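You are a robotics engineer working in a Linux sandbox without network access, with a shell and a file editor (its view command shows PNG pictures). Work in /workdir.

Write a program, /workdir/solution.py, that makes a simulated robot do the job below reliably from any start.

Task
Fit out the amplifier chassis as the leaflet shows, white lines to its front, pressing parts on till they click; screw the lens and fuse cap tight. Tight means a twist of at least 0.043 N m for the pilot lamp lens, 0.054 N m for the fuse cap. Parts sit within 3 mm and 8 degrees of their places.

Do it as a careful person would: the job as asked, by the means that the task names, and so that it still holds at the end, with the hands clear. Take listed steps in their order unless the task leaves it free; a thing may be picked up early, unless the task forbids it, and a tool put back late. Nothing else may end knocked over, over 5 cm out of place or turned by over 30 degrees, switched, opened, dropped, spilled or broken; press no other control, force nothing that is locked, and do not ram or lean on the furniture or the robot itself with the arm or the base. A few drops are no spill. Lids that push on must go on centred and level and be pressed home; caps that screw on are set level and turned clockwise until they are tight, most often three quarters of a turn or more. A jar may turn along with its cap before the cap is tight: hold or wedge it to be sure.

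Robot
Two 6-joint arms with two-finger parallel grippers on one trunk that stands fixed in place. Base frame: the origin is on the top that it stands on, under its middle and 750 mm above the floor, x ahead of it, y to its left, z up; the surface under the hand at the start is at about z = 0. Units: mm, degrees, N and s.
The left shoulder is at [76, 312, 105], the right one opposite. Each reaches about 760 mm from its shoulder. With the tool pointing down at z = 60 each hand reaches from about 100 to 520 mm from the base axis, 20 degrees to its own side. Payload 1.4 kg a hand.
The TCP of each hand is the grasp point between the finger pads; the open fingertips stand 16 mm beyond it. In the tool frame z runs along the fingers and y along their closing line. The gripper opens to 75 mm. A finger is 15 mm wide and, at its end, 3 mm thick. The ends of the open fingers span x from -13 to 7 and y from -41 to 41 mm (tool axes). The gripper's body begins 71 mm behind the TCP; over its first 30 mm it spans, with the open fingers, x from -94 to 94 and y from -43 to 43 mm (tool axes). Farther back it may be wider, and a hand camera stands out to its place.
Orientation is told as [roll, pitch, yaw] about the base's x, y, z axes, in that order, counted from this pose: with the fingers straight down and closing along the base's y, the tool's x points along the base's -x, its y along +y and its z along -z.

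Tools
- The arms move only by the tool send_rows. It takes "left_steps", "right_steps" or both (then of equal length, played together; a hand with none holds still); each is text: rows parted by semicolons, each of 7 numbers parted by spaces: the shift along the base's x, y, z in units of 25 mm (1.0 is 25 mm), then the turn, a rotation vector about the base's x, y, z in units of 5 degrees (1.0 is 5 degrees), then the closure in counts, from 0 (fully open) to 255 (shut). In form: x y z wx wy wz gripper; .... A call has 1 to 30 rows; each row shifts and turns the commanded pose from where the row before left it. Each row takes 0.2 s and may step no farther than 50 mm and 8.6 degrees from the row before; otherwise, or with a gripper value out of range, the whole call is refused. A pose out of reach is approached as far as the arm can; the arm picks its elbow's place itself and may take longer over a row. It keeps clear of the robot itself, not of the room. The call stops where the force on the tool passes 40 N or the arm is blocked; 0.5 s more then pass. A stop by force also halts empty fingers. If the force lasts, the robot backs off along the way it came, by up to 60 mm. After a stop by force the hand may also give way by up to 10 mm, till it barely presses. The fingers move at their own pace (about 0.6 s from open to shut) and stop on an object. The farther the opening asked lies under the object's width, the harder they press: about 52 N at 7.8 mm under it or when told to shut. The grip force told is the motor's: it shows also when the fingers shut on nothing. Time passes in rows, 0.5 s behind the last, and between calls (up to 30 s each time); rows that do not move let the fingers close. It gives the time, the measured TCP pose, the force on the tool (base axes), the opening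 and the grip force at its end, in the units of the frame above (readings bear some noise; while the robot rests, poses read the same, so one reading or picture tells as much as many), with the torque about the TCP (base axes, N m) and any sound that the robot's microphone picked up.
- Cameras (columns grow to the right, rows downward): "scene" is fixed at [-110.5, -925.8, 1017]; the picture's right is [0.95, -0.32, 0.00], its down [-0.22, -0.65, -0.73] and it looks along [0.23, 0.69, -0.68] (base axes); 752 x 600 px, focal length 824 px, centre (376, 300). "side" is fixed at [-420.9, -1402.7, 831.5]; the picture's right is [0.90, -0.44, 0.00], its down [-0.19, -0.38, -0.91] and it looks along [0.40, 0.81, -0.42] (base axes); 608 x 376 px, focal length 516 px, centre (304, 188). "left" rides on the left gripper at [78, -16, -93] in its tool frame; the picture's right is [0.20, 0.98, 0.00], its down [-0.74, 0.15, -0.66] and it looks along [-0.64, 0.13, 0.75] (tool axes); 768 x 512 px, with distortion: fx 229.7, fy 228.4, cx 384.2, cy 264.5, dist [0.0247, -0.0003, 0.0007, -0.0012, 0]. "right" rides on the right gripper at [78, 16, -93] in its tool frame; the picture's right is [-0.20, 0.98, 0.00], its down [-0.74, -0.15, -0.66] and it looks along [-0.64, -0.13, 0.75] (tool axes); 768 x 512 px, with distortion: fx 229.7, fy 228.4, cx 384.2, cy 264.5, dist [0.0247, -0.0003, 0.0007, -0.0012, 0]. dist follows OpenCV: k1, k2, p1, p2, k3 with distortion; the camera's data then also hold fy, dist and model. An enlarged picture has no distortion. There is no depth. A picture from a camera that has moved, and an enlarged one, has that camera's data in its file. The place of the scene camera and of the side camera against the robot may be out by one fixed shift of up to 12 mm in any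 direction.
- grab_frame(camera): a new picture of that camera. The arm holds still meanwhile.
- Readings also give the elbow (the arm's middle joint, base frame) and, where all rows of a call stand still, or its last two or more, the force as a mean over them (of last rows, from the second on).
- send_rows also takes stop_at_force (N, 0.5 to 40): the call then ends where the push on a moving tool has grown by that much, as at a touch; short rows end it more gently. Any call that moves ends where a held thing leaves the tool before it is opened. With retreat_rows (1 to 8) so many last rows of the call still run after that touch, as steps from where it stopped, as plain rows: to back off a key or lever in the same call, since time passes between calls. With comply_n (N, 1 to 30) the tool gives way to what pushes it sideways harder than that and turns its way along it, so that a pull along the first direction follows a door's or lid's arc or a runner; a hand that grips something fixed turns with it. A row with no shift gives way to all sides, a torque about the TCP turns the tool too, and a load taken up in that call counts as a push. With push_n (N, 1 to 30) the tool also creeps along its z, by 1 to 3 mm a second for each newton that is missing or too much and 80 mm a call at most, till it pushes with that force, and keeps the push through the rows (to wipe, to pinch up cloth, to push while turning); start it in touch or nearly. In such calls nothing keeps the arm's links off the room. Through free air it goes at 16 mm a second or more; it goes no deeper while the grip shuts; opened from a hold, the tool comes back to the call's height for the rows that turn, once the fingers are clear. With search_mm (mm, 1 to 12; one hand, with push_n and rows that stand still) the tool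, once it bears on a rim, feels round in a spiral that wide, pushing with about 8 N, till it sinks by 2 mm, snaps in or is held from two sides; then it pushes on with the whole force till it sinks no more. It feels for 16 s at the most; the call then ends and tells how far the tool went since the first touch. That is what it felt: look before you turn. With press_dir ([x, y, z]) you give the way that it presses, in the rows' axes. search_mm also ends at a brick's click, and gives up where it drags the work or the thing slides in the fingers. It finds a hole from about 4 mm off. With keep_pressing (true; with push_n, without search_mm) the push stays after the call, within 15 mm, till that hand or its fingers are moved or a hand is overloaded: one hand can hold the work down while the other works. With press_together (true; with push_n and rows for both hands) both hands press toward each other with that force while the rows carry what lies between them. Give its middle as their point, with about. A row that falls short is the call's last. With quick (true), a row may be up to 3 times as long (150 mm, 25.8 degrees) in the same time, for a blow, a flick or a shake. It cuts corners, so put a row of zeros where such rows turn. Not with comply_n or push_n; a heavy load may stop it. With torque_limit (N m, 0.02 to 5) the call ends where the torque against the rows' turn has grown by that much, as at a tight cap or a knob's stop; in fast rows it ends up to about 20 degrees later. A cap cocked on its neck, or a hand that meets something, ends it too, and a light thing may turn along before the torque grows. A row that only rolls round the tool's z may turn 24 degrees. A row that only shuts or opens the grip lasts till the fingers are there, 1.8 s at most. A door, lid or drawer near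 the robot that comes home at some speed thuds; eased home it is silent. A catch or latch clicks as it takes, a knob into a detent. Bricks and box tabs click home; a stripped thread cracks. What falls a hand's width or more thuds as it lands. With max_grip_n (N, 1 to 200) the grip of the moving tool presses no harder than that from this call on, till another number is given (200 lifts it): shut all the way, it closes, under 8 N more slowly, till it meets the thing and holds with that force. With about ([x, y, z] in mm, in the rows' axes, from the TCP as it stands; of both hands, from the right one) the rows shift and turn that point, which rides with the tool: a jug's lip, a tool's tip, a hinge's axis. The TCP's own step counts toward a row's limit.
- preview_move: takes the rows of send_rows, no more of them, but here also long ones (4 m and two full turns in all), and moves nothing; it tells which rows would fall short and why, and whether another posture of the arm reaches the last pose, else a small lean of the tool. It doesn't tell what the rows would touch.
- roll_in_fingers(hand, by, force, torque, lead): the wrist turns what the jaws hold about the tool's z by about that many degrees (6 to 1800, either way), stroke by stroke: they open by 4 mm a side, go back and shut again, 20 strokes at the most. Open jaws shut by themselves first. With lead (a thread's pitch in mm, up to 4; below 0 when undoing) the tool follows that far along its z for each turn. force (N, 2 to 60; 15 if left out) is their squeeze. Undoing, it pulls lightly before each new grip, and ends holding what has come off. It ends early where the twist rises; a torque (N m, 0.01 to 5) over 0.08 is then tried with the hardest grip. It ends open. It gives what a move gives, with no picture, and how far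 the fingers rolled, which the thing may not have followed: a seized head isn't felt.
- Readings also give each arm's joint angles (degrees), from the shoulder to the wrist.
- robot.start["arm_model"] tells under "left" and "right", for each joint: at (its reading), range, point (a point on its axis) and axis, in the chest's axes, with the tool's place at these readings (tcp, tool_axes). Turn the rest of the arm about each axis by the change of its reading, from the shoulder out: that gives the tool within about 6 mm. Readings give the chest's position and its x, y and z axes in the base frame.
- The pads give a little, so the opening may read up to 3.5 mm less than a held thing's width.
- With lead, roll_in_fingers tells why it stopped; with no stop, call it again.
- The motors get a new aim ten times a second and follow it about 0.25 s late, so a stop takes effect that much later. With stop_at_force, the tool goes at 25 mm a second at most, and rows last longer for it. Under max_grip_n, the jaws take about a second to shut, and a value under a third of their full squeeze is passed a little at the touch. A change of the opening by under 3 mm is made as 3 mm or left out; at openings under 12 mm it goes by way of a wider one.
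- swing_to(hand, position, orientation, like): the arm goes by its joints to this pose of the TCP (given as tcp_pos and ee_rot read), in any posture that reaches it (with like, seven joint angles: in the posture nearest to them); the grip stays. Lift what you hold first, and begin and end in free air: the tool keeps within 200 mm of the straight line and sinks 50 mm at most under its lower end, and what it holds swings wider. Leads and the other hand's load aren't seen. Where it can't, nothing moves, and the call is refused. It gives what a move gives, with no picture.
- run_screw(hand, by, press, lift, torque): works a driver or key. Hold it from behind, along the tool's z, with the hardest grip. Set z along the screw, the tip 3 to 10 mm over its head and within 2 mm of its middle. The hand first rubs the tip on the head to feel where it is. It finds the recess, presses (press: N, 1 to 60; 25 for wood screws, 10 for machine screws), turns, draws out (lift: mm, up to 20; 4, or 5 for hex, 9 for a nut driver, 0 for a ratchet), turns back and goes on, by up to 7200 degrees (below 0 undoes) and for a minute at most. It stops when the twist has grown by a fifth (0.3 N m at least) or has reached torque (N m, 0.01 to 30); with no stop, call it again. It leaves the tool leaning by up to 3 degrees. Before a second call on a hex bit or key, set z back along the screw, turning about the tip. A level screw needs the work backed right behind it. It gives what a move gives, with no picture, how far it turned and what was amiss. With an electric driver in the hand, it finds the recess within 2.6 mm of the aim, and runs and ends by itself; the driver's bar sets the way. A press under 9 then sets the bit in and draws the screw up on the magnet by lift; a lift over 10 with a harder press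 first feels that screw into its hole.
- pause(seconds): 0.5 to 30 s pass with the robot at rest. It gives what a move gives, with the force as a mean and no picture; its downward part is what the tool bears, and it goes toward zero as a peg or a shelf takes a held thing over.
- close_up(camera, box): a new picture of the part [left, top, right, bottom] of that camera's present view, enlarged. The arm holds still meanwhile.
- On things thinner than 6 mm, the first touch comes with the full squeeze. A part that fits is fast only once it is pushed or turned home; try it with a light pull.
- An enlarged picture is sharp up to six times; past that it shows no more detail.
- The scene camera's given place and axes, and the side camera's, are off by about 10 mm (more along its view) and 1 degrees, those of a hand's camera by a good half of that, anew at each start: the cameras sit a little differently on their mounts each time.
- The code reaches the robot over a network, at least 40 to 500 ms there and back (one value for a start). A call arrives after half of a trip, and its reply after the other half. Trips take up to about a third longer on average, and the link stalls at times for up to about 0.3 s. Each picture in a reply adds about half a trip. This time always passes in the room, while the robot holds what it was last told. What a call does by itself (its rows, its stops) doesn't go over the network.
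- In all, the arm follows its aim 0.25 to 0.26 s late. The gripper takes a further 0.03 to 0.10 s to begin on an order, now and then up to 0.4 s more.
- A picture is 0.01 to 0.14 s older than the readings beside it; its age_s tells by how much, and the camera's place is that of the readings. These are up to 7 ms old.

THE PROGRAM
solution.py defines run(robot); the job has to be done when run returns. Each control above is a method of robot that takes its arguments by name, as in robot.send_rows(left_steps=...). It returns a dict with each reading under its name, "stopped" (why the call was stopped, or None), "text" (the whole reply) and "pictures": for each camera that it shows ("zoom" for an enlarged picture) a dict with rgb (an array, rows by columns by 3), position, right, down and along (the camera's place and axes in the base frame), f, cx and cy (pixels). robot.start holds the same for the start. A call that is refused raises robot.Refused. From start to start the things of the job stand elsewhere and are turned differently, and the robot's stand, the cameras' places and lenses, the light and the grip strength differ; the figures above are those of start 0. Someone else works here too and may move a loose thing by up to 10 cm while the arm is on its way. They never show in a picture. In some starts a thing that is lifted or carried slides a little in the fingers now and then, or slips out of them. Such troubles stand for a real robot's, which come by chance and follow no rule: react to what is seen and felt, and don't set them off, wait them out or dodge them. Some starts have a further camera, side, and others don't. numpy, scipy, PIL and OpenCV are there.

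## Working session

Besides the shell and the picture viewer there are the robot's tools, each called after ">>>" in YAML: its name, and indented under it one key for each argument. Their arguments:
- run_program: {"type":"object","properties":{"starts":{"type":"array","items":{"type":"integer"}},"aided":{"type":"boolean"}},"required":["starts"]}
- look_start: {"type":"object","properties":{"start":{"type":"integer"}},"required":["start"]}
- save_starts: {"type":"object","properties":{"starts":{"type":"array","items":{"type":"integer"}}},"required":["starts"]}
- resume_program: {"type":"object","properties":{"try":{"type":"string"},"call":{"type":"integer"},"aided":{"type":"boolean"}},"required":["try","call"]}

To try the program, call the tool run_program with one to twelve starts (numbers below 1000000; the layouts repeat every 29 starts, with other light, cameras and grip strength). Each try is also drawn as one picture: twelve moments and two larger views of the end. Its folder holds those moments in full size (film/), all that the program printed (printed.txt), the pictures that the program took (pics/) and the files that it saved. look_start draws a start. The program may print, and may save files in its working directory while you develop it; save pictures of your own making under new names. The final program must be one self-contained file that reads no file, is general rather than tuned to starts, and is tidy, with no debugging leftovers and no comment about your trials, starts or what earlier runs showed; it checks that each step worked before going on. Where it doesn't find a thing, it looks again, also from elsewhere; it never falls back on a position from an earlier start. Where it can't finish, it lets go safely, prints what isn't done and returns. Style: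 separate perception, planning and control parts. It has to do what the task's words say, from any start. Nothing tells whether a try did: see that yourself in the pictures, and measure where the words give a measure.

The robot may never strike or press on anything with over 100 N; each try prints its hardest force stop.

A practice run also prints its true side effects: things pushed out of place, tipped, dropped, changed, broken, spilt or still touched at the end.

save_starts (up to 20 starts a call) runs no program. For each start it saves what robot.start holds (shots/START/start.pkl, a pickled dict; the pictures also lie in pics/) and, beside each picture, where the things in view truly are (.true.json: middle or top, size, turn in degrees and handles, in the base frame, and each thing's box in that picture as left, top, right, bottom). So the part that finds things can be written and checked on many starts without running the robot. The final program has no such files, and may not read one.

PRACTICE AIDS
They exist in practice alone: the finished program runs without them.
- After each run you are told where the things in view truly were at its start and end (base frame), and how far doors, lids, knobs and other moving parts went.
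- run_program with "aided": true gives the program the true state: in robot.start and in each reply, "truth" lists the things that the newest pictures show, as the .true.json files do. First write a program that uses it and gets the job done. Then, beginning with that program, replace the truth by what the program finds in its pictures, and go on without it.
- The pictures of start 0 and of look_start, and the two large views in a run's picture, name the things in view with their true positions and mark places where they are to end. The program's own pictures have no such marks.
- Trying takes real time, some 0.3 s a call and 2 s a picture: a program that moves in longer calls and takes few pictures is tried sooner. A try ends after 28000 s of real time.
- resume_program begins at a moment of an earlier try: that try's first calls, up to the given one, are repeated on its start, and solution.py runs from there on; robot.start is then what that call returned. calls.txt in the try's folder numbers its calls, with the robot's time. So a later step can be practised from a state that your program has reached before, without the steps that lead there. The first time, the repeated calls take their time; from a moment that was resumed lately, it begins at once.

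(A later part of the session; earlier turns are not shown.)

>>> run_program:
  starts: [912,913,914,915,916,917,918,919,920,921,922,923]

```text
start 912: the program ran to its end; ended at 1667 s after 1044 calls; force stops 0; side effects: none; picture: runs/043_start912/film.png
truly, at the start (base frame, mm): power tube middle [207.0, 532.0, 25.0], turned 146.0 degrees; power tube middle [231.0, 722.0, 16.0], turned -93.0 degrees; rectifier tube middle [273.0, 623.0, 25.0], turned 57.0 degrees; filter capacitor middle [216.0, 582.0, 25.0], turned -131.0 degrees; preamp tube middle [215.0, 487.0, 19.0], turned -79.0 degrees; preamp tube middle [270.0, 502.0, 42.0], turned -90.0 degrees; preamp tube middle [286.0, 415.0, 19.0], turned -85.0 degrees; tube shield middle [339.0, -135.0, 41.0], turned -90.0 degrees; tube shield middle [339.0, -187.0, 41.0], turned -90.0 degrees; tube shield middle [339.0, -239.0, 41.0], turned -90.0 degrees; fuse cap middle [193.0, -223.0, 22.0], turned 5.0 degrees; pilot lamp lens middle [339.0, -84.0, 17.0], turned -90.0 degrees; amplifier knob middle [276.0, -47.0, 18.0], turned -70.0 degrees; amplifier knob middle [276.0, -95.0, 18.0], turned -125.0 degrees; amplifier knob middle [276.0, -143.0, 18.0], turned -80.0 degrees; amplifier knob middle [257.0, -195.0, 18.0], turned 112.0 degrees
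truly, at the end (base frame, mm): power tube middle [310.0, 340.0, 99.0], turned -89.0 degrees; power tube middle [310.0, 278.0, 99.0], turned -91.0 degrees; rectifier tube middle [310.0, 216.0, 104.0], turned -91.0 degrees; filter capacitor middle [254.0, 196.0, 95.0], turned -90.0 degrees; preamp tube middle [256.0, 313.0, 88.0], turned 11.0 degrees; preamp tube middle [256.0, 365.0, 88.0], turned -45.0 degrees; preamp tube middle [256.0, 261.0, 88.0], turned -107.0 degrees; tube shield middle [256.0, 365.0, 91.0], turned 147.0 degrees; tube shield middle [256.0, 313.0, 91.0], turned 16.0 degrees; tube shield middle [256.0, 261.0, 91.0], turned 0.0 degrees; fuse cap middle [200.0, 40.0, 83.0], turned -169.0 degrees; pilot lamp lens middle [200.0, 105.0, 67.0], turned 0.0 degrees; amplifier knob middle [200.0, 365.0, 71.0], turned -89.0 degrees; amplifier knob middle [200.0, 317.0, 71.0], turned -91.0 degrees; amplifier knob middle [200.0, 269.0, 71.0], turned -88.0 degrees; amplifier knob middle [200.0, 221.0, 71.0], turned -88.0 degrees
All parts are fitted.

start 913: the program ran to its end; ended at 1683 s after 912 calls; force stops 0; side effects: none; picture: runs/043_start913/film.png
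truly, at the start (base frame, mm): mains fuse middle [217.0, 397.0, 25.0], turned -90.0 degrees; power tube middle [331.0, 517.0, 51.0], turned -65.0 degrees; power tube middle [331.0, 401.0, 51.0], turned -120.0 degrees; rectifier tube middle [331.0, 575.0, 56.0], turned -75.0 degrees; filter capacitor middle [258.0, 555.0, 27.0], turned 36.0 degrees; preamp tube middle [209.0, 557.0, 19.0], turned -41.0 degrees; preamp tube middle [236.0, 425.0, 19.0], turned -162.0 degrees; preamp tube middle [201.0, 470.0, 19.0], turned -179.0 degrees; tube shield middle [339.0, -185.0, 41.0], turned -90.0 degrees; tube shield middle [232.0, -276.0, 21.0], turned -116.0 degrees; tube shield middle [181.0, -174.0, 21.0], turned -112.0 degrees; fuse cap middle [143.0, 17.0, 22.0], turned 122.0 degrees; pilot lamp lens middle [339.0, -134.0, 17.0], turned -90.0 degrees; amplifier knob middle [295.0, -91.0, 18.0], turned 128.0 degrees; amplifier knob middle [276.0, -145.0, 18.0], turned -125.0 degrees; amplifier knob middle [276.0, -193.0, 18.0], turned -80.0 degrees
truly, at the end (base frame, mm): power tube middle [310.0, 290.0, 99.0], turned -91.0 degrees; power tube middle [310.0, 228.0, 99.0], turned -92.0 degrees; rectifier tube middle [310.0, 166.0, 104.0], turned -90.0 degrees; filter capacitor middle [254.0, 146.0, 95.0], turned -89.0 degrees; preamp tube middle [256.0, 211.0, 88.0], turned -56.0 degrees; preamp tube middle [256.0, 263.0, 88.0], turned -60.0 degrees; tube shield middle [256.0, 315.0, 91.0], turned -60.0 degrees; tube shield middle [256.0, 263.0, 91.0], turned -59.0 degrees; tube shield middle [256.0, 211.0, 91.0], turned -75.0 degrees; fuse cap middle [200.0, -10.0, 83.0], turned 176.0 degrees; pilot lamp lens middle [200.0, 55.0, 67.0], turned -55.0 degrees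; amplifier knob middle [200.0, 315.0, 71.0], turned -89.0 degrees; amplifier knob middle [200.0, 267.0, 71.0], turned -91.0 degrees; amplifier knob middle [200.0, 219.0, 71.0], turned -89.0 degrees; amplifier knob middle [200.0, 171.0, 71.0], turned -90.0 degrees; amplifier knob middle [200.0, 123.0, 71.0], turned -91.0 degrees
All parts are fitted.

start 914: the program ran to its end; ended at 1914 s after 1127 calls; force stops 0; side effects: none; picture: runs/043_start914/film.png
truly, at the start (base frame, mm): power tube middle [331.0, 417.0, 51.0], turned -65.0 degrees; power tube middle [226.0, 477.0, 25.0], turned -164.0 degrees; rectifier tube middle [230.0, 363.0, 24.0], turned -35.0 degrees; filter capacitor middle [201.0, 426.0, 25.0], turned 127.0 degrees; preamp tube middle [296.0, 364.0, 19.0], turned -179.0 degrees; preamp tube middle [282.0, 467.0, 19.0], turned -122.0 degrees; preamp tube middle [270.0, 302.0, 42.0], turned -90.0 degrees; tube shield middle [283.0, -291.0, 21.0], turned -156.0 degrees; tube shield middle [331.0, -364.0, 21.0], turned -99.0 degrees; tube shield middle [185.0, -289.0, 21.0], turned -133.0 degrees; fuse cap middle [154.0, -199.0, 22.0], turned -165.0 degrees; pilot lamp lens middle [339.0, -234.0, 17.0], turned -90.0 degrees; amplifier knob middle [328.0, -183.0, 18.0], turned 107.0 degrees; amplifier knob middle [224.0, -179.0, 18.0], turned -25.0 degrees; amplifier knob middle [225.0, -341.0, 18.0], turned -120.0 degrees; amplifier knob middle [276.0, -341.0, 18.0], turned -50.0 degrees
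truly, at the end (base frame, mm): power tube middle [310.0, 190.0, 99.0], turned -91.0 degrees; power tube middle [310.0, 128.0, 99.0], turned -90.0 degrees; rectifier tube middle [310.0, 66.0, 104.0], turned -90.0 degrees; filter capacitor middle [254.0, 46.0, 95.0], turned -90.0 degrees; preamp tube middle [256.0, 111.0, 88.0], turned -125.0 degrees; preamp tube middle [256.0, 163.0, 88.0], turned 151.0 degrees; preamp tube middle [256.0, 215.0, 88.0], turned -45.0 degrees; tube shield middle [256.0, 215.0, 91.0], turned 133.0 degrees; tube shield middle [256.0, 163.0, 91.0], turned -31.0 degrees; tube shield middle [256.0, 111.0, 91.0], turned 147.0 degrees; fuse cap middle [200.0, -110.0, 83.0], turned -12.0 degrees; pilot lamp lens middle [200.0, -45.0, 67.0], turned -12.0 degrees; amplifier knob middle [200.0, 23.0, 71.0], turned -90.0 degrees; amplifier knob middle [200.0, 167.0, 71.0], turned -91.0 degrees; amplifier knob middle [200.0, 119.0, 71.0], turned -93.0 degrees; amplifier knob middle [200.0, 71.0, 71.0], turned -91.0 degrees
All parts are fitted.

start 915: the program ran to its end; ended at 1499 s after 933 calls; force stops 0; side effects: none; picture: runs/043_start915/film.png
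truly, at the start (base frame, mm): mains fuse middle [217.0, 347.0, 25.0], turned -90.0 degrees; power tube middle [269.0, 608.0, 16.0], turned -111.0 degrees; power tube middle [331.0, 351.0, 51.0], turned -120.0 degrees; rectifier tube middle [207.0, 454.0, 25.0], turned -88.0 degrees; filter capacitor middle [331.0, 409.0, 46.0], turned -110.0 degrees; preamp tube middle [270.0, 452.0, 42.0], turned -90.0 degrees; preamp tube middle [346.0, 619.0, 10.0], turned -87.0 degrees; preamp tube middle [264.0, 507.0, 19.0], turned 83.0 degrees; tube shield middle [339.0, -235.0, 41.0], turned -90.0 degrees; tube shield middle [277.0, -241.0, 21.0], turned -86.0 degrees; tube shield middle [215.0, -231.0, 21.0], turned 127.0 degrees; fuse cap middle [148.0, -27.0, 22.0], turned -116.0 degrees; pilot lamp lens middle [339.0, -184.0, 17.0], turned -90.0 degrees; amplifier knob middle [276.0, -195.0, 18.0], turned -125.0 degrees; amplifier knob middle [276.0, -295.0, 18.0], turned -51.0 degrees; amplifier knob middle [228.0, -291.0, 18.0], turned 1.0 degrees
truly, at the end (base frame, mm): power tube middle [310.0, 178.0, 99.0], turned -89.0 degrees; power tube middle [310.0, 240.0, 99.0], turned -90.0 degrees; rectifier tube middle [310.0, 116.0, 104.0], turned -90.0 degrees; filter capacitor middle [254.0, 96.0, 95.0], turned -90.0 degrees; preamp tube middle [256.0, 265.0, 88.0], turned -45.0 degrees; preamp tube middle [256.0, 161.0, 88.0], turned -124.0 degrees; preamp tube middle [256.0, 213.0, 88.0], turned 119.0 degrees; tube shield middle [256.0, 265.0, 91.0], turned 16.0 degrees; tube shield middle [256.0, 213.0, 91.0], turned -90.0 degrees; tube shield middle [256.0, 161.0, 91.0], turned 147.0 degrees; fuse cap middle [200.0, -60.0, 83.0], turned 67.0 degrees; pilot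 lamp lens middle [200.0, 5.0, 67.0], turned 150.0 degrees; amplifier knob middle [200.0, 265.0, 71.0], turned -90.0 degrees; amplifier knob middle [200.0, 121.0, 71.0], turned -90.0 degrees; amplifier knob middle [200.0, 169.0, 71.0], turned -91.0 degrees; amplifier knob middle [200.0, 217.0, 71.0], turned -90.0 degrees
All parts are fitted.

start 916: the program ran to its end; ended at 1706 s after 950 calls; force stops 0; side effects: none; picture: runs/043_start916/film.png
truly, at the start (base frame, mm): mains fuse middle [217.0, 347.0, 25.0], turned -90.0 degrees; power tube middle [247.0, 627.0, 15.0], turned -78.0 degrees; power tube middle [370.0, 348.0, 15.0], turned 13.0 degrees; rectifier tube middle [331.0, 525.0, 56.0], turned -75.0 degrees; filter capacitor middle [331.0, 409.0, 46.0], turned -110.0 degrees; preamp tube middle [270.0, 452.0, 42.0], turned -90.0 degrees; preamp tube middle [228.0, 407.0, 19.0], turned -24.0 degrees; preamp tube middle [249.0, 489.0, 19.0], turned 70.0 degrees; tube shield middle [339.0, -235.0, 41.0], turned -90.0 degrees; tube shield middle [339.0, -287.0, 41.0], turned -90.0 degrees; fuse cap middle [234.0, -352.0, 22.0], turned 150.0 degrees; pilot lamp lens middle [339.0, -184.0, 17.0], turned -90.0 degrees; amplifier knob middle [239.0, -152.0, 18.0], turned -164.0 degrees; amplifier knob middle [276.0, -195.0, 18.0], turned -125.0 degrees; amplifier knob middle [225.0, -243.0, 18.0], turned 64.0 degrees; amplifier knob middle [335.0, -330.0, 18.0], turned 91.0 degrees
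truly, at the end (base frame, mm): power tube middle [310.0, 240.0, 99.0], turned -89.0 degrees; power tube middle [310.0, 178.0, 99.0], turned -90.0 degrees; rectifier tube middle [310.0, 116.0, 104.0], turned -91.0 degrees; filter capacitor middle [254.0, 96.0, 95.0], turned -90.0 degrees; preamp tube middle [256.0, 265.0, 88.0], turned -45.0 degrees; preamp tube middle [256.0, 161.0, 88.0], turned 42.0 degrees; preamp tube middle [256.0, 213.0, 88.0], turned 132.0 degrees; tube shield middle [256.0, 265.0, 91.0], turned -135.0 degrees; tube shield middle [256.0, 213.0, 91.0], turned 120.0 degrees; tube shield middle [256.0, 161.0, 91.0], turned 120.0 degrees; fuse cap middle [200.0, -60.0, 83.0], turned -64.0 degrees; pilot lamp lens middle [200.0, 5.0, 67.0], turned 66.0 degrees; amplifier knob middle [200.0, 265.0, 71.0], turned -91.0 degrees; amplifier knob middle [200.0, 121.0, 71.0], turned -91.0 degrees; amplifier knob middle [200.0, 217.0, 71.0], turned -90.0 degrees; amplifier knob middle [200.0, 169.0, 71.0], turned -90.0 degrees
All parts are fitted.

start 917: the program ran to its end; ended at 1824 s after 1048 calls; force stops 0; side effects: none; picture: runs/043_start917/film.png
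truly, at the start (base frame, mm): mains fuse middle [217.0, 397.0, 25.0], turned -90.0 degrees; power tube middle [331.0, 517.0, 51.0], turned -65.0 degrees; power tube middle [254.0, 574.0, 25.0], turned 3.0 degrees; rectifier tube middle [331.0, 575.0, 56.0], turned -75.0 degrees; filter capacitor middle [331.0, 459.0, 46.0], turned -110.0 degrees; preamp tube middle [207.0, 435.0, 19.0], turned -42.0 degrees; preamp tube middle [220.0, 516.0, 19.0], turned 17.0 degrees; preamp tube middle [309.0, 397.0, 37.0], turned 137.0 degrees; tube shield middle [339.0, -185.0, 41.0], turned -90.0 degrees; tube shield middle [339.0, -237.0, 41.0], turned -90.0 degrees; tube shield middle [366.0, -307.0, 18.0], turned 111.0 degrees; fuse cap middle [188.0, -131.0, 22.0], turned -105.0 degrees; pilot lamp lens middle [263.0, -88.0, 17.0], turned -40.0 degrees; amplifier knob middle [323.0, -88.0, 18.0], turned -13.0 degrees; amplifier knob middle [228.0, -155.0, 18.0], turned -13.0 degrees; amplifier knob middle [223.0, -229.0, 18.0], turned -94.0 degrees
truly, at the end (base frame, mm): power tube middle [310.0, 290.0, 99.0], turned -90.0 degrees; power tube middle [310.0, 228.0, 99.0], turned -88.0 degrees; rectifier tube middle [310.0, 166.0, 104.0], turned -90.0 degrees; filter capacitor middle [254.0, 146.0, 95.0], turned -90.0 degrees; preamp tube middle [256.0, 211.0, 88.0], turned 166.0 degrees; preamp tube middle [256.0, 263.0, 88.0], turned 49.0 degrees; tube shield middle [256.0, 315.0, 91.0], turned -29.0 degrees; tube shield middle [256.0, 263.0, 91.0], turned -43.0 degrees; tube shield middle [256.0, 211.0, 91.0], turned -126.0 degrees; fuse cap middle [200.0, -10.0, 83.0], turned 59.0 degrees; pilot lamp lens middle [200.0, 55.0, 67.0], turned -157.0 degrees;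 amplifier knob middle [200.0, 123.0, 71.0], turned -90.0 degrees; amplifier knob middle [200.0, 267.0, 71.0], turned -90.0 degrees; amplifier knob middle [200.0, 171.0, 71.0], turned -89.0 degrees; amplifier knob middle [200.0, 219.0, 71.0], turned -90.0 degrees; amplifier knob middle [200.0, 315.0, 71.0], turned -88.0 degrees
preamp tube: the preamp tube has slid in the fingers
All parts are fitted.

start 918: the program ran to its end; ended at 2185 s after 1019 calls; force stops 0; side effects: none; picture: runs/043_start918/film.png
truly, at the start (base frame, mm): power tube middle [209.0, 491.0, 25.0], turned -27.0 degrees; power tube middle [331.0, 451.0, 51.0], turned -120.0 degrees; rectifier tube middle [204.0, 586.0, 25.0], turned -71.0 degrees; filter capacitor middle [323.0, 714.0, 16.0], turned 90.0 degrees; preamp tube middle [260.0, 584.0, 19.0], turned 87.0 degrees; preamp tube middle [293.0, 614.0, 19.0], turned -157.0 degrees; preamp tube middle [270.0, 452.0, 42.0], turned -90.0 degrees; tube shield middle [339.0, -135.0, 41.0], turned -90.0 degrees; tube shield middle [226.0, -199.0, 21.0], turned -33.0 degrees; tube shield middle [325.0, -276.0, 12.0], turned 90.0 degrees; fuse cap middle [147.0, 81.0, 22.0], turned -71.0 degrees; pilot lamp lens middle [328.0, -72.0, 17.0], turned 171.0 degrees; amplifier knob middle [276.0, -47.0, 18.0], turned -70.0 degrees; amplifier knob middle [266.0, -114.0, 18.0], turned -35.0 degrees; amplifier knob middle [220.0, -127.0, 18.0], turned -22.0 degrees; amplifier knob middle [289.0, -189.0, 18.0], turned 110.0 degrees
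truly, at the end (base frame, mm): mains fuse middle [229.0, 43.0, 62.0], turned -18.0 degrees; power tube middle [310.0, 278.0, 99.0], turned -94.0 degrees; power tube middle [310.0, 340.0, 99.0], turned -90.0 degrees; rectifier tube middle [310.0, 216.0, 104.0], turned -91.0 degrees; filter capacitor middle [254.0, 196.0, 95.0], turned -87.0 degrees; preamp tube middle [256.0, 313.0, 88.0], turned 116.0 degrees; preamp tube middle [256.0, 261.0, 88.0], turned 78.0 degrees; preamp tube middle [256.0, 365.0, 88.0], turned -45.0 degrees; tube shield middle [256.0, 365.0, 91.0], turned 134.0 degrees; tube shield middle [256.0, 313.0, 91.0], turned 167.0 degrees; tube shield middle [256.0, 261.0, 91.0], turned -39.0 degrees; fuse cap middle [147.0, 81.0, 22.0], turned -71.0 degrees; pilot lamp lens middle [328.0, -72.0, 17.0], turned 171.0 degrees; amplifier knob middle [276.0, -47.0, 18.0], turned -70.0 degrees; amplifier knob middle [266.0, -114.0, 18.0], turned -35.0 degrees; amplifier knob middle [220.0, -127.0, 18.0], turned -22.0 degrees
capacitor: the capacitor has left the fingers
fuse: the fuse has left the fingers
fuse: no way is found to take a fuse
fuse: no way is found to take a fuse
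fuse: no way is found to take a fuse
Stopped: the fuse could not be fitted.
Not done: fuse on the fuse holder; pilot lamp lens on the pilot lamp; fuse cap on the fuse holder; red knob on the shaft 1; black knob on the shaft 2; black knob on the shaft 3; black knob on the shaft 4; red knob on the shaft 5

start 919: the program ran to its end; ended at 1582 s after 855 calls; force stops 0; side effects: none; picture: runs/043_start919/film.png
truly, at the start (base frame, mm): mains fuse middle [217.0, 447.0, 25.0], turned -90.0 degrees; power tube middle [397.0, 682.0, 16.0], turned 0.0 degrees; power tube middle [331.0, 451.0, 51.0], turned -120.0 degrees; rectifier tube middle [204.0, 489.0, 25.0], turned 46.0 degrees; filter capacitor middle [331.0, 509.0, 46.0], turned -110.0 degrees; preamp tube middle [275.0, 636.0, 19.0], turned 84.0 degrees; preamp tube middle [270.0, 502.0, 42.0], turned -90.0 degrees; preamp tube middle [236.0, 587.0, 19.0], turned -44.0 degrees; tube shield middle [339.0, -135.0, 41.0], turned -90.0 degrees; tube shield middle [222.0, -215.0, 21.0], turned 52.0 degrees; tube shield middle [173.0, -250.0, 21.0], turned 70.0 degrees; fuse cap middle [213.0, -62.0, 22.0], turned -93.0 degrees; pilot lamp lens middle [309.0, -61.0, 17.0], turned 46.0 degrees; amplifier knob middle [230.0, -107.0, 18.0], turned 78.0 degrees; amplifier knob middle [267.0, -27.0, 18.0], turned 10.0 degrees; amplifier knob middle [330.0, -195.0, 18.0], turned 115.0 degrees
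truly, at the end (base frame, mm): power tube middle [310.0, 278.0, 99.0], turned -91.0 degrees; power tube middle [310.0, 340.0, 99.0], turned -91.0 degrees; rectifier tube middle [310.0, 216.0, 104.0], turned -90.0 degrees; filter capacitor middle [254.0, 196.0, 95.0], turned -91.0 degrees; preamp tube middle [256.0, 261.0, 88.0], turned -79.0 degrees; preamp tube middle [256.0, 365.0, 88.0], turned -45.0 degrees; preamp tube middle [256.0, 313.0, 88.0], turned 102.0 degrees; tube shield middle [256.0, 365.0, 91.0], turned -44.0 degrees; tube shield middle [256.0, 313.0, 91.0], turned -104.0 degrees; tube shield middle [256.0, 261.0, 91.0], turned -74.0 degrees; fuse cap middle [200.0, 40.0, 83.0], turned 36.0 degrees; pilot lamp lens middle [200.0, 105.0, 67.0], turned -11.0 degrees; amplifier knob middle [200.0, 365.0, 71.0], turned -88.0 degrees; amplifier knob middle [200.0, 269.0, 71.0], turned -90.0 degrees; amplifier knob middle [200.0, 221.0, 71.0], turned -87.0 degrees; amplifier knob middle [200.0, 317.0, 71.0], turned -90.0 degrees
All parts are fitted.

start 920: the program ran to its end; ended at 1364 s after 847 calls; force stops 0; side effects: none; picture: runs/043_start920/film.png
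truly, at the start (base frame, mm): mains fuse middle [217.0, 447.0, 25.0], turned -90.0 degrees; power tube middle [331.0, 567.0, 51.0], turned -65.0 degrees; power tube middle [331.0, 451.0, 51.0], turned -120.0 degrees; rectifier tube middle [331.0, 625.0, 56.0], turned -75.0 degrees; filter capacitor middle [331.0, 509.0, 46.0], turned -110.0 degrees; preamp tube middle [226.0, 601.0, 19.0], turned -36.0 degrees; preamp tube middle [270.0, 502.0, 42.0], turned -90.0 degrees; preamp tube middle [221.0, 554.0, 19.0], turned -14.0 degrees; tube shield middle [225.0, -179.0, 21.0], turned 127.0 degrees; tube shield middle [319.0, -221.0, 21.0], turned 84.0 degrees; tube shield middle [202.0, -249.0, 21.0], turned 126.0 degrees; fuse cap middle [167.0, -107.0, 22.0], turned -143.0 degrees; pilot lamp lens middle [339.0, -84.0, 17.0], turned -90.0 degrees; amplifier knob middle [276.0, -47.0, 18.0], turned -70.0 degrees; amplifier knob middle [321.0, -37.0, 18.0], turned -82.0 degrees; amplifier knob middle [296.0, -141.0, 18.0], turned 19.0 degrees
truly, at the end (base frame, mm): power tube middle [310.0, 278.0, 99.0], turned -89.0 degrees; power tube middle [310.0, 340.0, 99.0], turned -90.0 degrees; rectifier tube middle [310.0, 216.0, 104.0], turned -90.0 degrees; filter capacitor middle [254.0, 196.0, 95.0], turned -88.0 degrees; preamp tube middle [256.0, 365.0, 88.0], turned -45.0 degrees; preamp tube middle [256.0, 261.0, 88.0], turned -79.0 degrees; tube shield middle [256.0, 365.0, 91.0], turned 25.0 degrees; tube shield middle [256.0, 261.0, 91.0], turned -93.0 degrees; tube shield middle [256.0, 313.0, 91.0], turned 147.0 degrees; fuse cap middle [200.0, 40.0, 83.0], turned -91.0 degrees; pilot lamp lens middle [200.0, 105.0, 67.0], turned -180.0 degrees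; amplifier knob middle [200.0, 173.0, 71.0], turned -91.0 degrees; amplifier knob middle [200.0, 221.0, 71.0], turned -89.0 degrees; amplifier knob middle [200.0, 317.0, 71.0], turned -90.0 degrees; amplifier knob middle [200.0, 269.0, 71.0], turned -90.0 degrees; amplifier knob middle [200.0, 365.0, 71.0], turned -90.0 degrees
All parts are fitted.

start 921: the program ran to its end; ended at 1506 s after 959 calls; force stops 0; side effects: none; picture: runs/043_start921/film.png
truly, at the start (base frame, mm): mains fuse middle [216.0, 446.0, 25.0], turned -98.0 degrees; power tube middle [379.0, 601.0, 15.0], turned 8.0 degrees; power tube middle [331.0, 451.0, 51.0], turned -120.0 degrees; rectifier tube middle [212.0, 524.0, 25.0], turned 58.0 degrees; filter capacitor middle [331.0, 509.0, 46.0], turned -110.0 degrees; preamp tube middle [253.0, 637.0, 19.0], turned -57.0 degrees; preamp tube middle [231.0, 588.0, 19.0], turned 92.0 degrees; preamp tube middle [231.0, 473.0, 23.0], turned 81.0 degrees; tube shield middle [226.0, -203.0, 21.0], turned 149.0 degrees; tube shield middle [339.0, -187.0, 41.0], turned -90.0 degrees; tube shield middle [193.0, -251.0, 21.0], turned -162.0 degrees; fuse cap middle [157.0, -50.0, 22.0], turned -7.0 degrees; pilot lamp lens middle [234.0, -82.0, 17.0], turned 122.0 degrees; amplifier knob middle [330.0, -79.0, 18.0], turned 131.0 degrees; amplifier knob middle [277.0, -118.0, 18.0], turned 64.0 degrees; amplifier knob middle [223.0, -139.0, 18.0], turned 48.0 degrees
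truly, at the end (base frame, mm): power tube middle [310.0, 278.0, 99.0], turned -90.0 degrees; power tube middle [310.0, 340.0, 99.0], turned -90.0 degrees; rectifier tube middle [310.0, 216.0, 104.0], turned -91.0 degrees; filter capacitor middle [254.0, 196.0, 95.0], turned -91.0 degrees; preamp tube middle [256.0, 313.0, 88.0], turned -146.0 degrees; tube shield middle [256.0, 313.0, 91.0], turned -14.0 degrees; tube shield middle [256.0, 365.0, 91.0], turned 149.0 degrees; tube shield middle [256.0, 261.0, 91.0], turned 14.0 degrees; fuse cap middle [200.0, 40.0, 83.0], turned -71.0 degrees; pilot lamp lens middle [200.0, 105.0, 67.0], turned 52.0 degrees; amplifier knob middle [200.0, 365.0, 71.0], turned -92.0 degrees; amplifier knob middle [200.0, 317.0, 71.0], turned -89.0 degrees; amplifier knob middle [200.0, 269.0, 71.0], turned -90.0 degrees; amplifier knob middle [200.0, 221.0, 71.0], turned -92.0 degrees; amplifier knob middle [200.0, 173.0, 71.0], turned -88.0 degrees; letter middle [268.0, -350.0, 2.0], turned -178.0 degrees
preamp tube: the preamp tube has slid in the fingers
All parts are fitted.

start 922: the program ran to its end; ended at 1831 s after 1019 calls; force stops 0; side effects: none; picture: runs/043_start922/film.png
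truly, at the start (base frame, mm): mains fuse middle [217.0, 397.0, 25.0], turned -90.0 degrees; power tube middle [424.0, 591.0, 15.0], turned -155.0 degrees; power tube middle [219.0, 499.0, 25.0], turned -134.0 degrees; rectifier tube middle [291.0, 575.0, 25.0], turned 84.0 degrees; filter capacitor middle [331.0, 459.0, 46.0], turned -110.0 degrees; preamp tube middle [212.0, 449.0, 19.0], turned -85.0 degrees; preamp tube middle [229.0, 554.0, 19.0], turned -107.0 degrees; preamp tube middle [326.0, 403.0, 37.0], turned -34.0 degrees; tube shield middle [224.0, -245.0, 21.0], turned 163.0 degrees; tube shield middle [339.0, -237.0, 41.0], turned -90.0 degrees; tube shield middle [345.0, -308.0, 21.0], turned 124.0 degrees; fuse cap middle [192.0, -194.0, 22.0], turned -119.0 degrees; pilot lamp lens middle [339.0, -134.0, 17.0], turned -90.0 degrees; amplifier knob middle [305.0, -80.0, 18.0], turned -77.0 degrees; amplifier knob middle [276.0, -145.0, 18.0], turned -125.0 degrees; amplifier knob middle [325.0, -183.0, 18.0], turned -42.0 degrees
truly, at the end (base frame, mm): power tube middle [310.0, 228.0, 99.0], turned -90.0 degrees; power tube middle [310.0, 290.0, 99.0], turned -88.0 degrees; rectifier tube middle [310.0, 166.0, 104.0], turned -90.0 degrees; filter capacitor middle [254.0, 146.0, 95.0], turned -90.0 degrees; preamp tube middle [256.0, 263.0, 88.0], turned -138.0 degrees; preamp tube middle [256.0, 211.0, 88.0], turned 104.0 degrees; preamp tube middle [256.0, 315.0, 88.0], turned 11.0 degrees; tube shield middle [256.0, 263.0, 91.0], turned -61.0 degrees; tube shield middle [256.0, 315.0, 91.0], turned -30.0 degrees; tube shield middle [256.0, 211.0, 91.0], turned 166.0 degrees; fuse cap middle [200.0, -10.0, 83.0], turned 68.0 degrees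; pilot lamp lens middle [200.0, 55.0, 67.0], turned -56.0 degrees; amplifier knob middle [200.0, 123.0, 71.0], turned -90.0 degrees; amplifier knob middle [200.0, 267.0, 71.0], turned -90.0 degrees; amplifier knob middle [200.0, 219.0, 71.0], turned -89.0 degrees; amplifier knob middle [200.0, 171.0, 71.0], turned -91.0 degrees
black knob: the right arm is held up
black knob: the right arm is held up
All parts are fitted.

start 923: the program ran to its end; ended at 1578 s after 941 calls; force stops 0; side effects: none; picture: runs/043_start923/film.png
truly, at the start (base frame, mm): mains fuse middle [217.0, 347.0, 25.0], turned -90.0 degrees; power tube middle [331.0, 467.0, 51.0], turned -65.0 degrees; power tube middle [331.0, 351.0, 51.0], turned -120.0 degrees; rectifier tube middle [331.0, 525.0, 56.0], turned -75.0 degrees; filter capacitor middle [221.0, 449.0, 25.0], turned -16.0 degrees; preamp tube middle [206.0, 503.0, 19.0], turned 159.0 degrees; preamp tube middle [207.0, 377.0, 19.0], turned -45.0 degrees; preamp tube middle [262.0, 524.0, 19.0], turned -101.0 degrees; tube shield middle [329.0, -227.0, 21.0], turned 151.0 degrees; tube shield middle [339.0, -287.0, 41.0], turned -90.0 degrees; tube shield middle [214.0, -228.0, 21.0], turned -132.0 degrees; fuse cap middle [156.0, -206.0, 22.0], turned -159.0 degrees; pilot lamp lens middle [339.0, -184.0, 17.0], turned -90.0 degrees; amplifier knob middle [276.0, -147.0, 18.0], turned -70.0 degrees; amplifier knob middle [276.0, -195.0, 18.0], turned -125.0 degrees; amplifier knob middle [225.0, -277.0, 18.0], turned -100.0 degrees
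truly, at the end (base frame, mm): power tube middle [310.0, 240.0, 99.0], turned -89.0 degrees; power tube middle [310.0, 178.0, 99.0], turned -90.0 degrees; rectifier tube middle [310.0, 116.0, 104.0], turned -90.0 degrees; filter capacitor middle [254.0, 96.0, 95.0], turned -91.0 degrees; preamp tube middle [256.0, 213.0, 88.0], turned 133.0 degrees; preamp tube middle [256.0, 161.0, 88.0], turned 124.0 degrees; preamp tube middle [256.0, 265.0, 88.0], turned 165.0 degrees; tube shield middle [256.0, 161.0, 91.0], turned 167.0 degrees; tube shield middle [256.0, 265.0, 91.0], turned -44.0 degrees; tube shield middle [256.0, 213.0, 91.0], turned -30.0 degrees; fuse cap middle [200.0, -60.0, 83.0], turned 2.0 degrees; pilot lamp lens middle [200.0, 5.0, 67.0], turned 90.0 degrees; amplifier knob middle [200.0, 265.0, 71.0], turned -91.0 degrees; amplifier knob middle [200.0, 217.0, 71.0], turned -90.0 degrees; amplifier knob middle [200.0, 121.0, 71.0], turned -92.0 degrees; amplifier knob middle [200.0, 169.0, 71.0], turned -91.0 degrees
All parts are fitted.
```

```bash
cd /workdir; cat runs/043_start918/printed.txt; python dev/pl.py 043 918 1150 2200 | tr ' ' '\n' | paste -sd' ' | fold -w 4000 | head -5; wc -l runs/043_start918/calls.txt
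```

```text
capacitor: the capacitor has left the fingers
fuse: the fuse has left the fingers
fuse: no way is found to take a fuse
fuse: no way is found to take a fuse
fuse: no way is found to take a fuse
Stopped: the fuse could not be fitted.
Not done: fuse on the fuse holder; pilot lamp lens on the pilot lamp; fuse cap on the fuse holder; red knob on the shaft 1; black knob on the shaft 2; black knob on the shaft 3; black knob on the shaft 4; red knob on the shaft 5
177 177 799L@1155(246,127,198) 803R@1172(134,-17,198) 813R@1193(133,-12,175) 815R@1194(133,-12,175) 818R@1202(235,-32,176) 827R@1224(232,-22,155) 829R@1224(232,-22,155) 834L@1258(56,142,137) 837L@1263(191,46,303) 840L@1275(232,140,206) 848L@1292(237,142,187) 850L@1293(236,142,187) 853L@1299(228,159,205) 856L@1305(190,57,305) 859L@1317(252,150,188) 863L@1323(257,155,173) 866L@1353(248,150,187) 874L@1371(248,146,166) 876L@1372(248,146,166) 883R@1412(270,-4,185) 891R@1429(267,9,176) 893R@1430(266,9,176) 898L@1467(58,158,116) 903R@1484(99,-46,140) 907L@1493(225,15,303) 910L@1497(77,103,201) 913L@1500(225,15,299) 916L@1505(144,-59,195) 919L@1508(58,-108,161) 923R@1519(200,-20,259) 926R@1522(133,-66,188) 929R@1524(27,-134,144) 933L@1531(209,94,304) 937L@1559(179,269,201) 944L@1571(163,269,182) 947L@1597(82,195,197) 954L@1608(70,205,178) 957L@1635(149,228,203) 966L@1649(154,225,183) 969L@1681(172,309,204) 978L@1693(150,309,185) 980L@1694(150,309,185) 983L@1728(102,179,203) 987L@1761(72,203,188) 994L@1772(61,216,173) 997L@1805(102,174,190) 1005L@1820(106,178,172) 1008L@1852(80,229,202) 1016L@1864(102,205,194) 1019L@1898(163,282,225) 1026L@1909(150,290,207) 1030R@1951(133,67,108) 1035L@1960(87,281,261) 1039R@2001(139,67,118) 1043L@2042(127,321,218) 1048R@2082(134,72,119) 1055R@2094(125,99,101) 1057R@2094(125,99,101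) 1061L@2133(83,245,202) 1068L@2145(88,248,180) 1071L@2155(87,280,259) 1076L@2168(87,281,259) 1081L@2181(86,280,260)
1019 runs/043_start918/calls.txt
```

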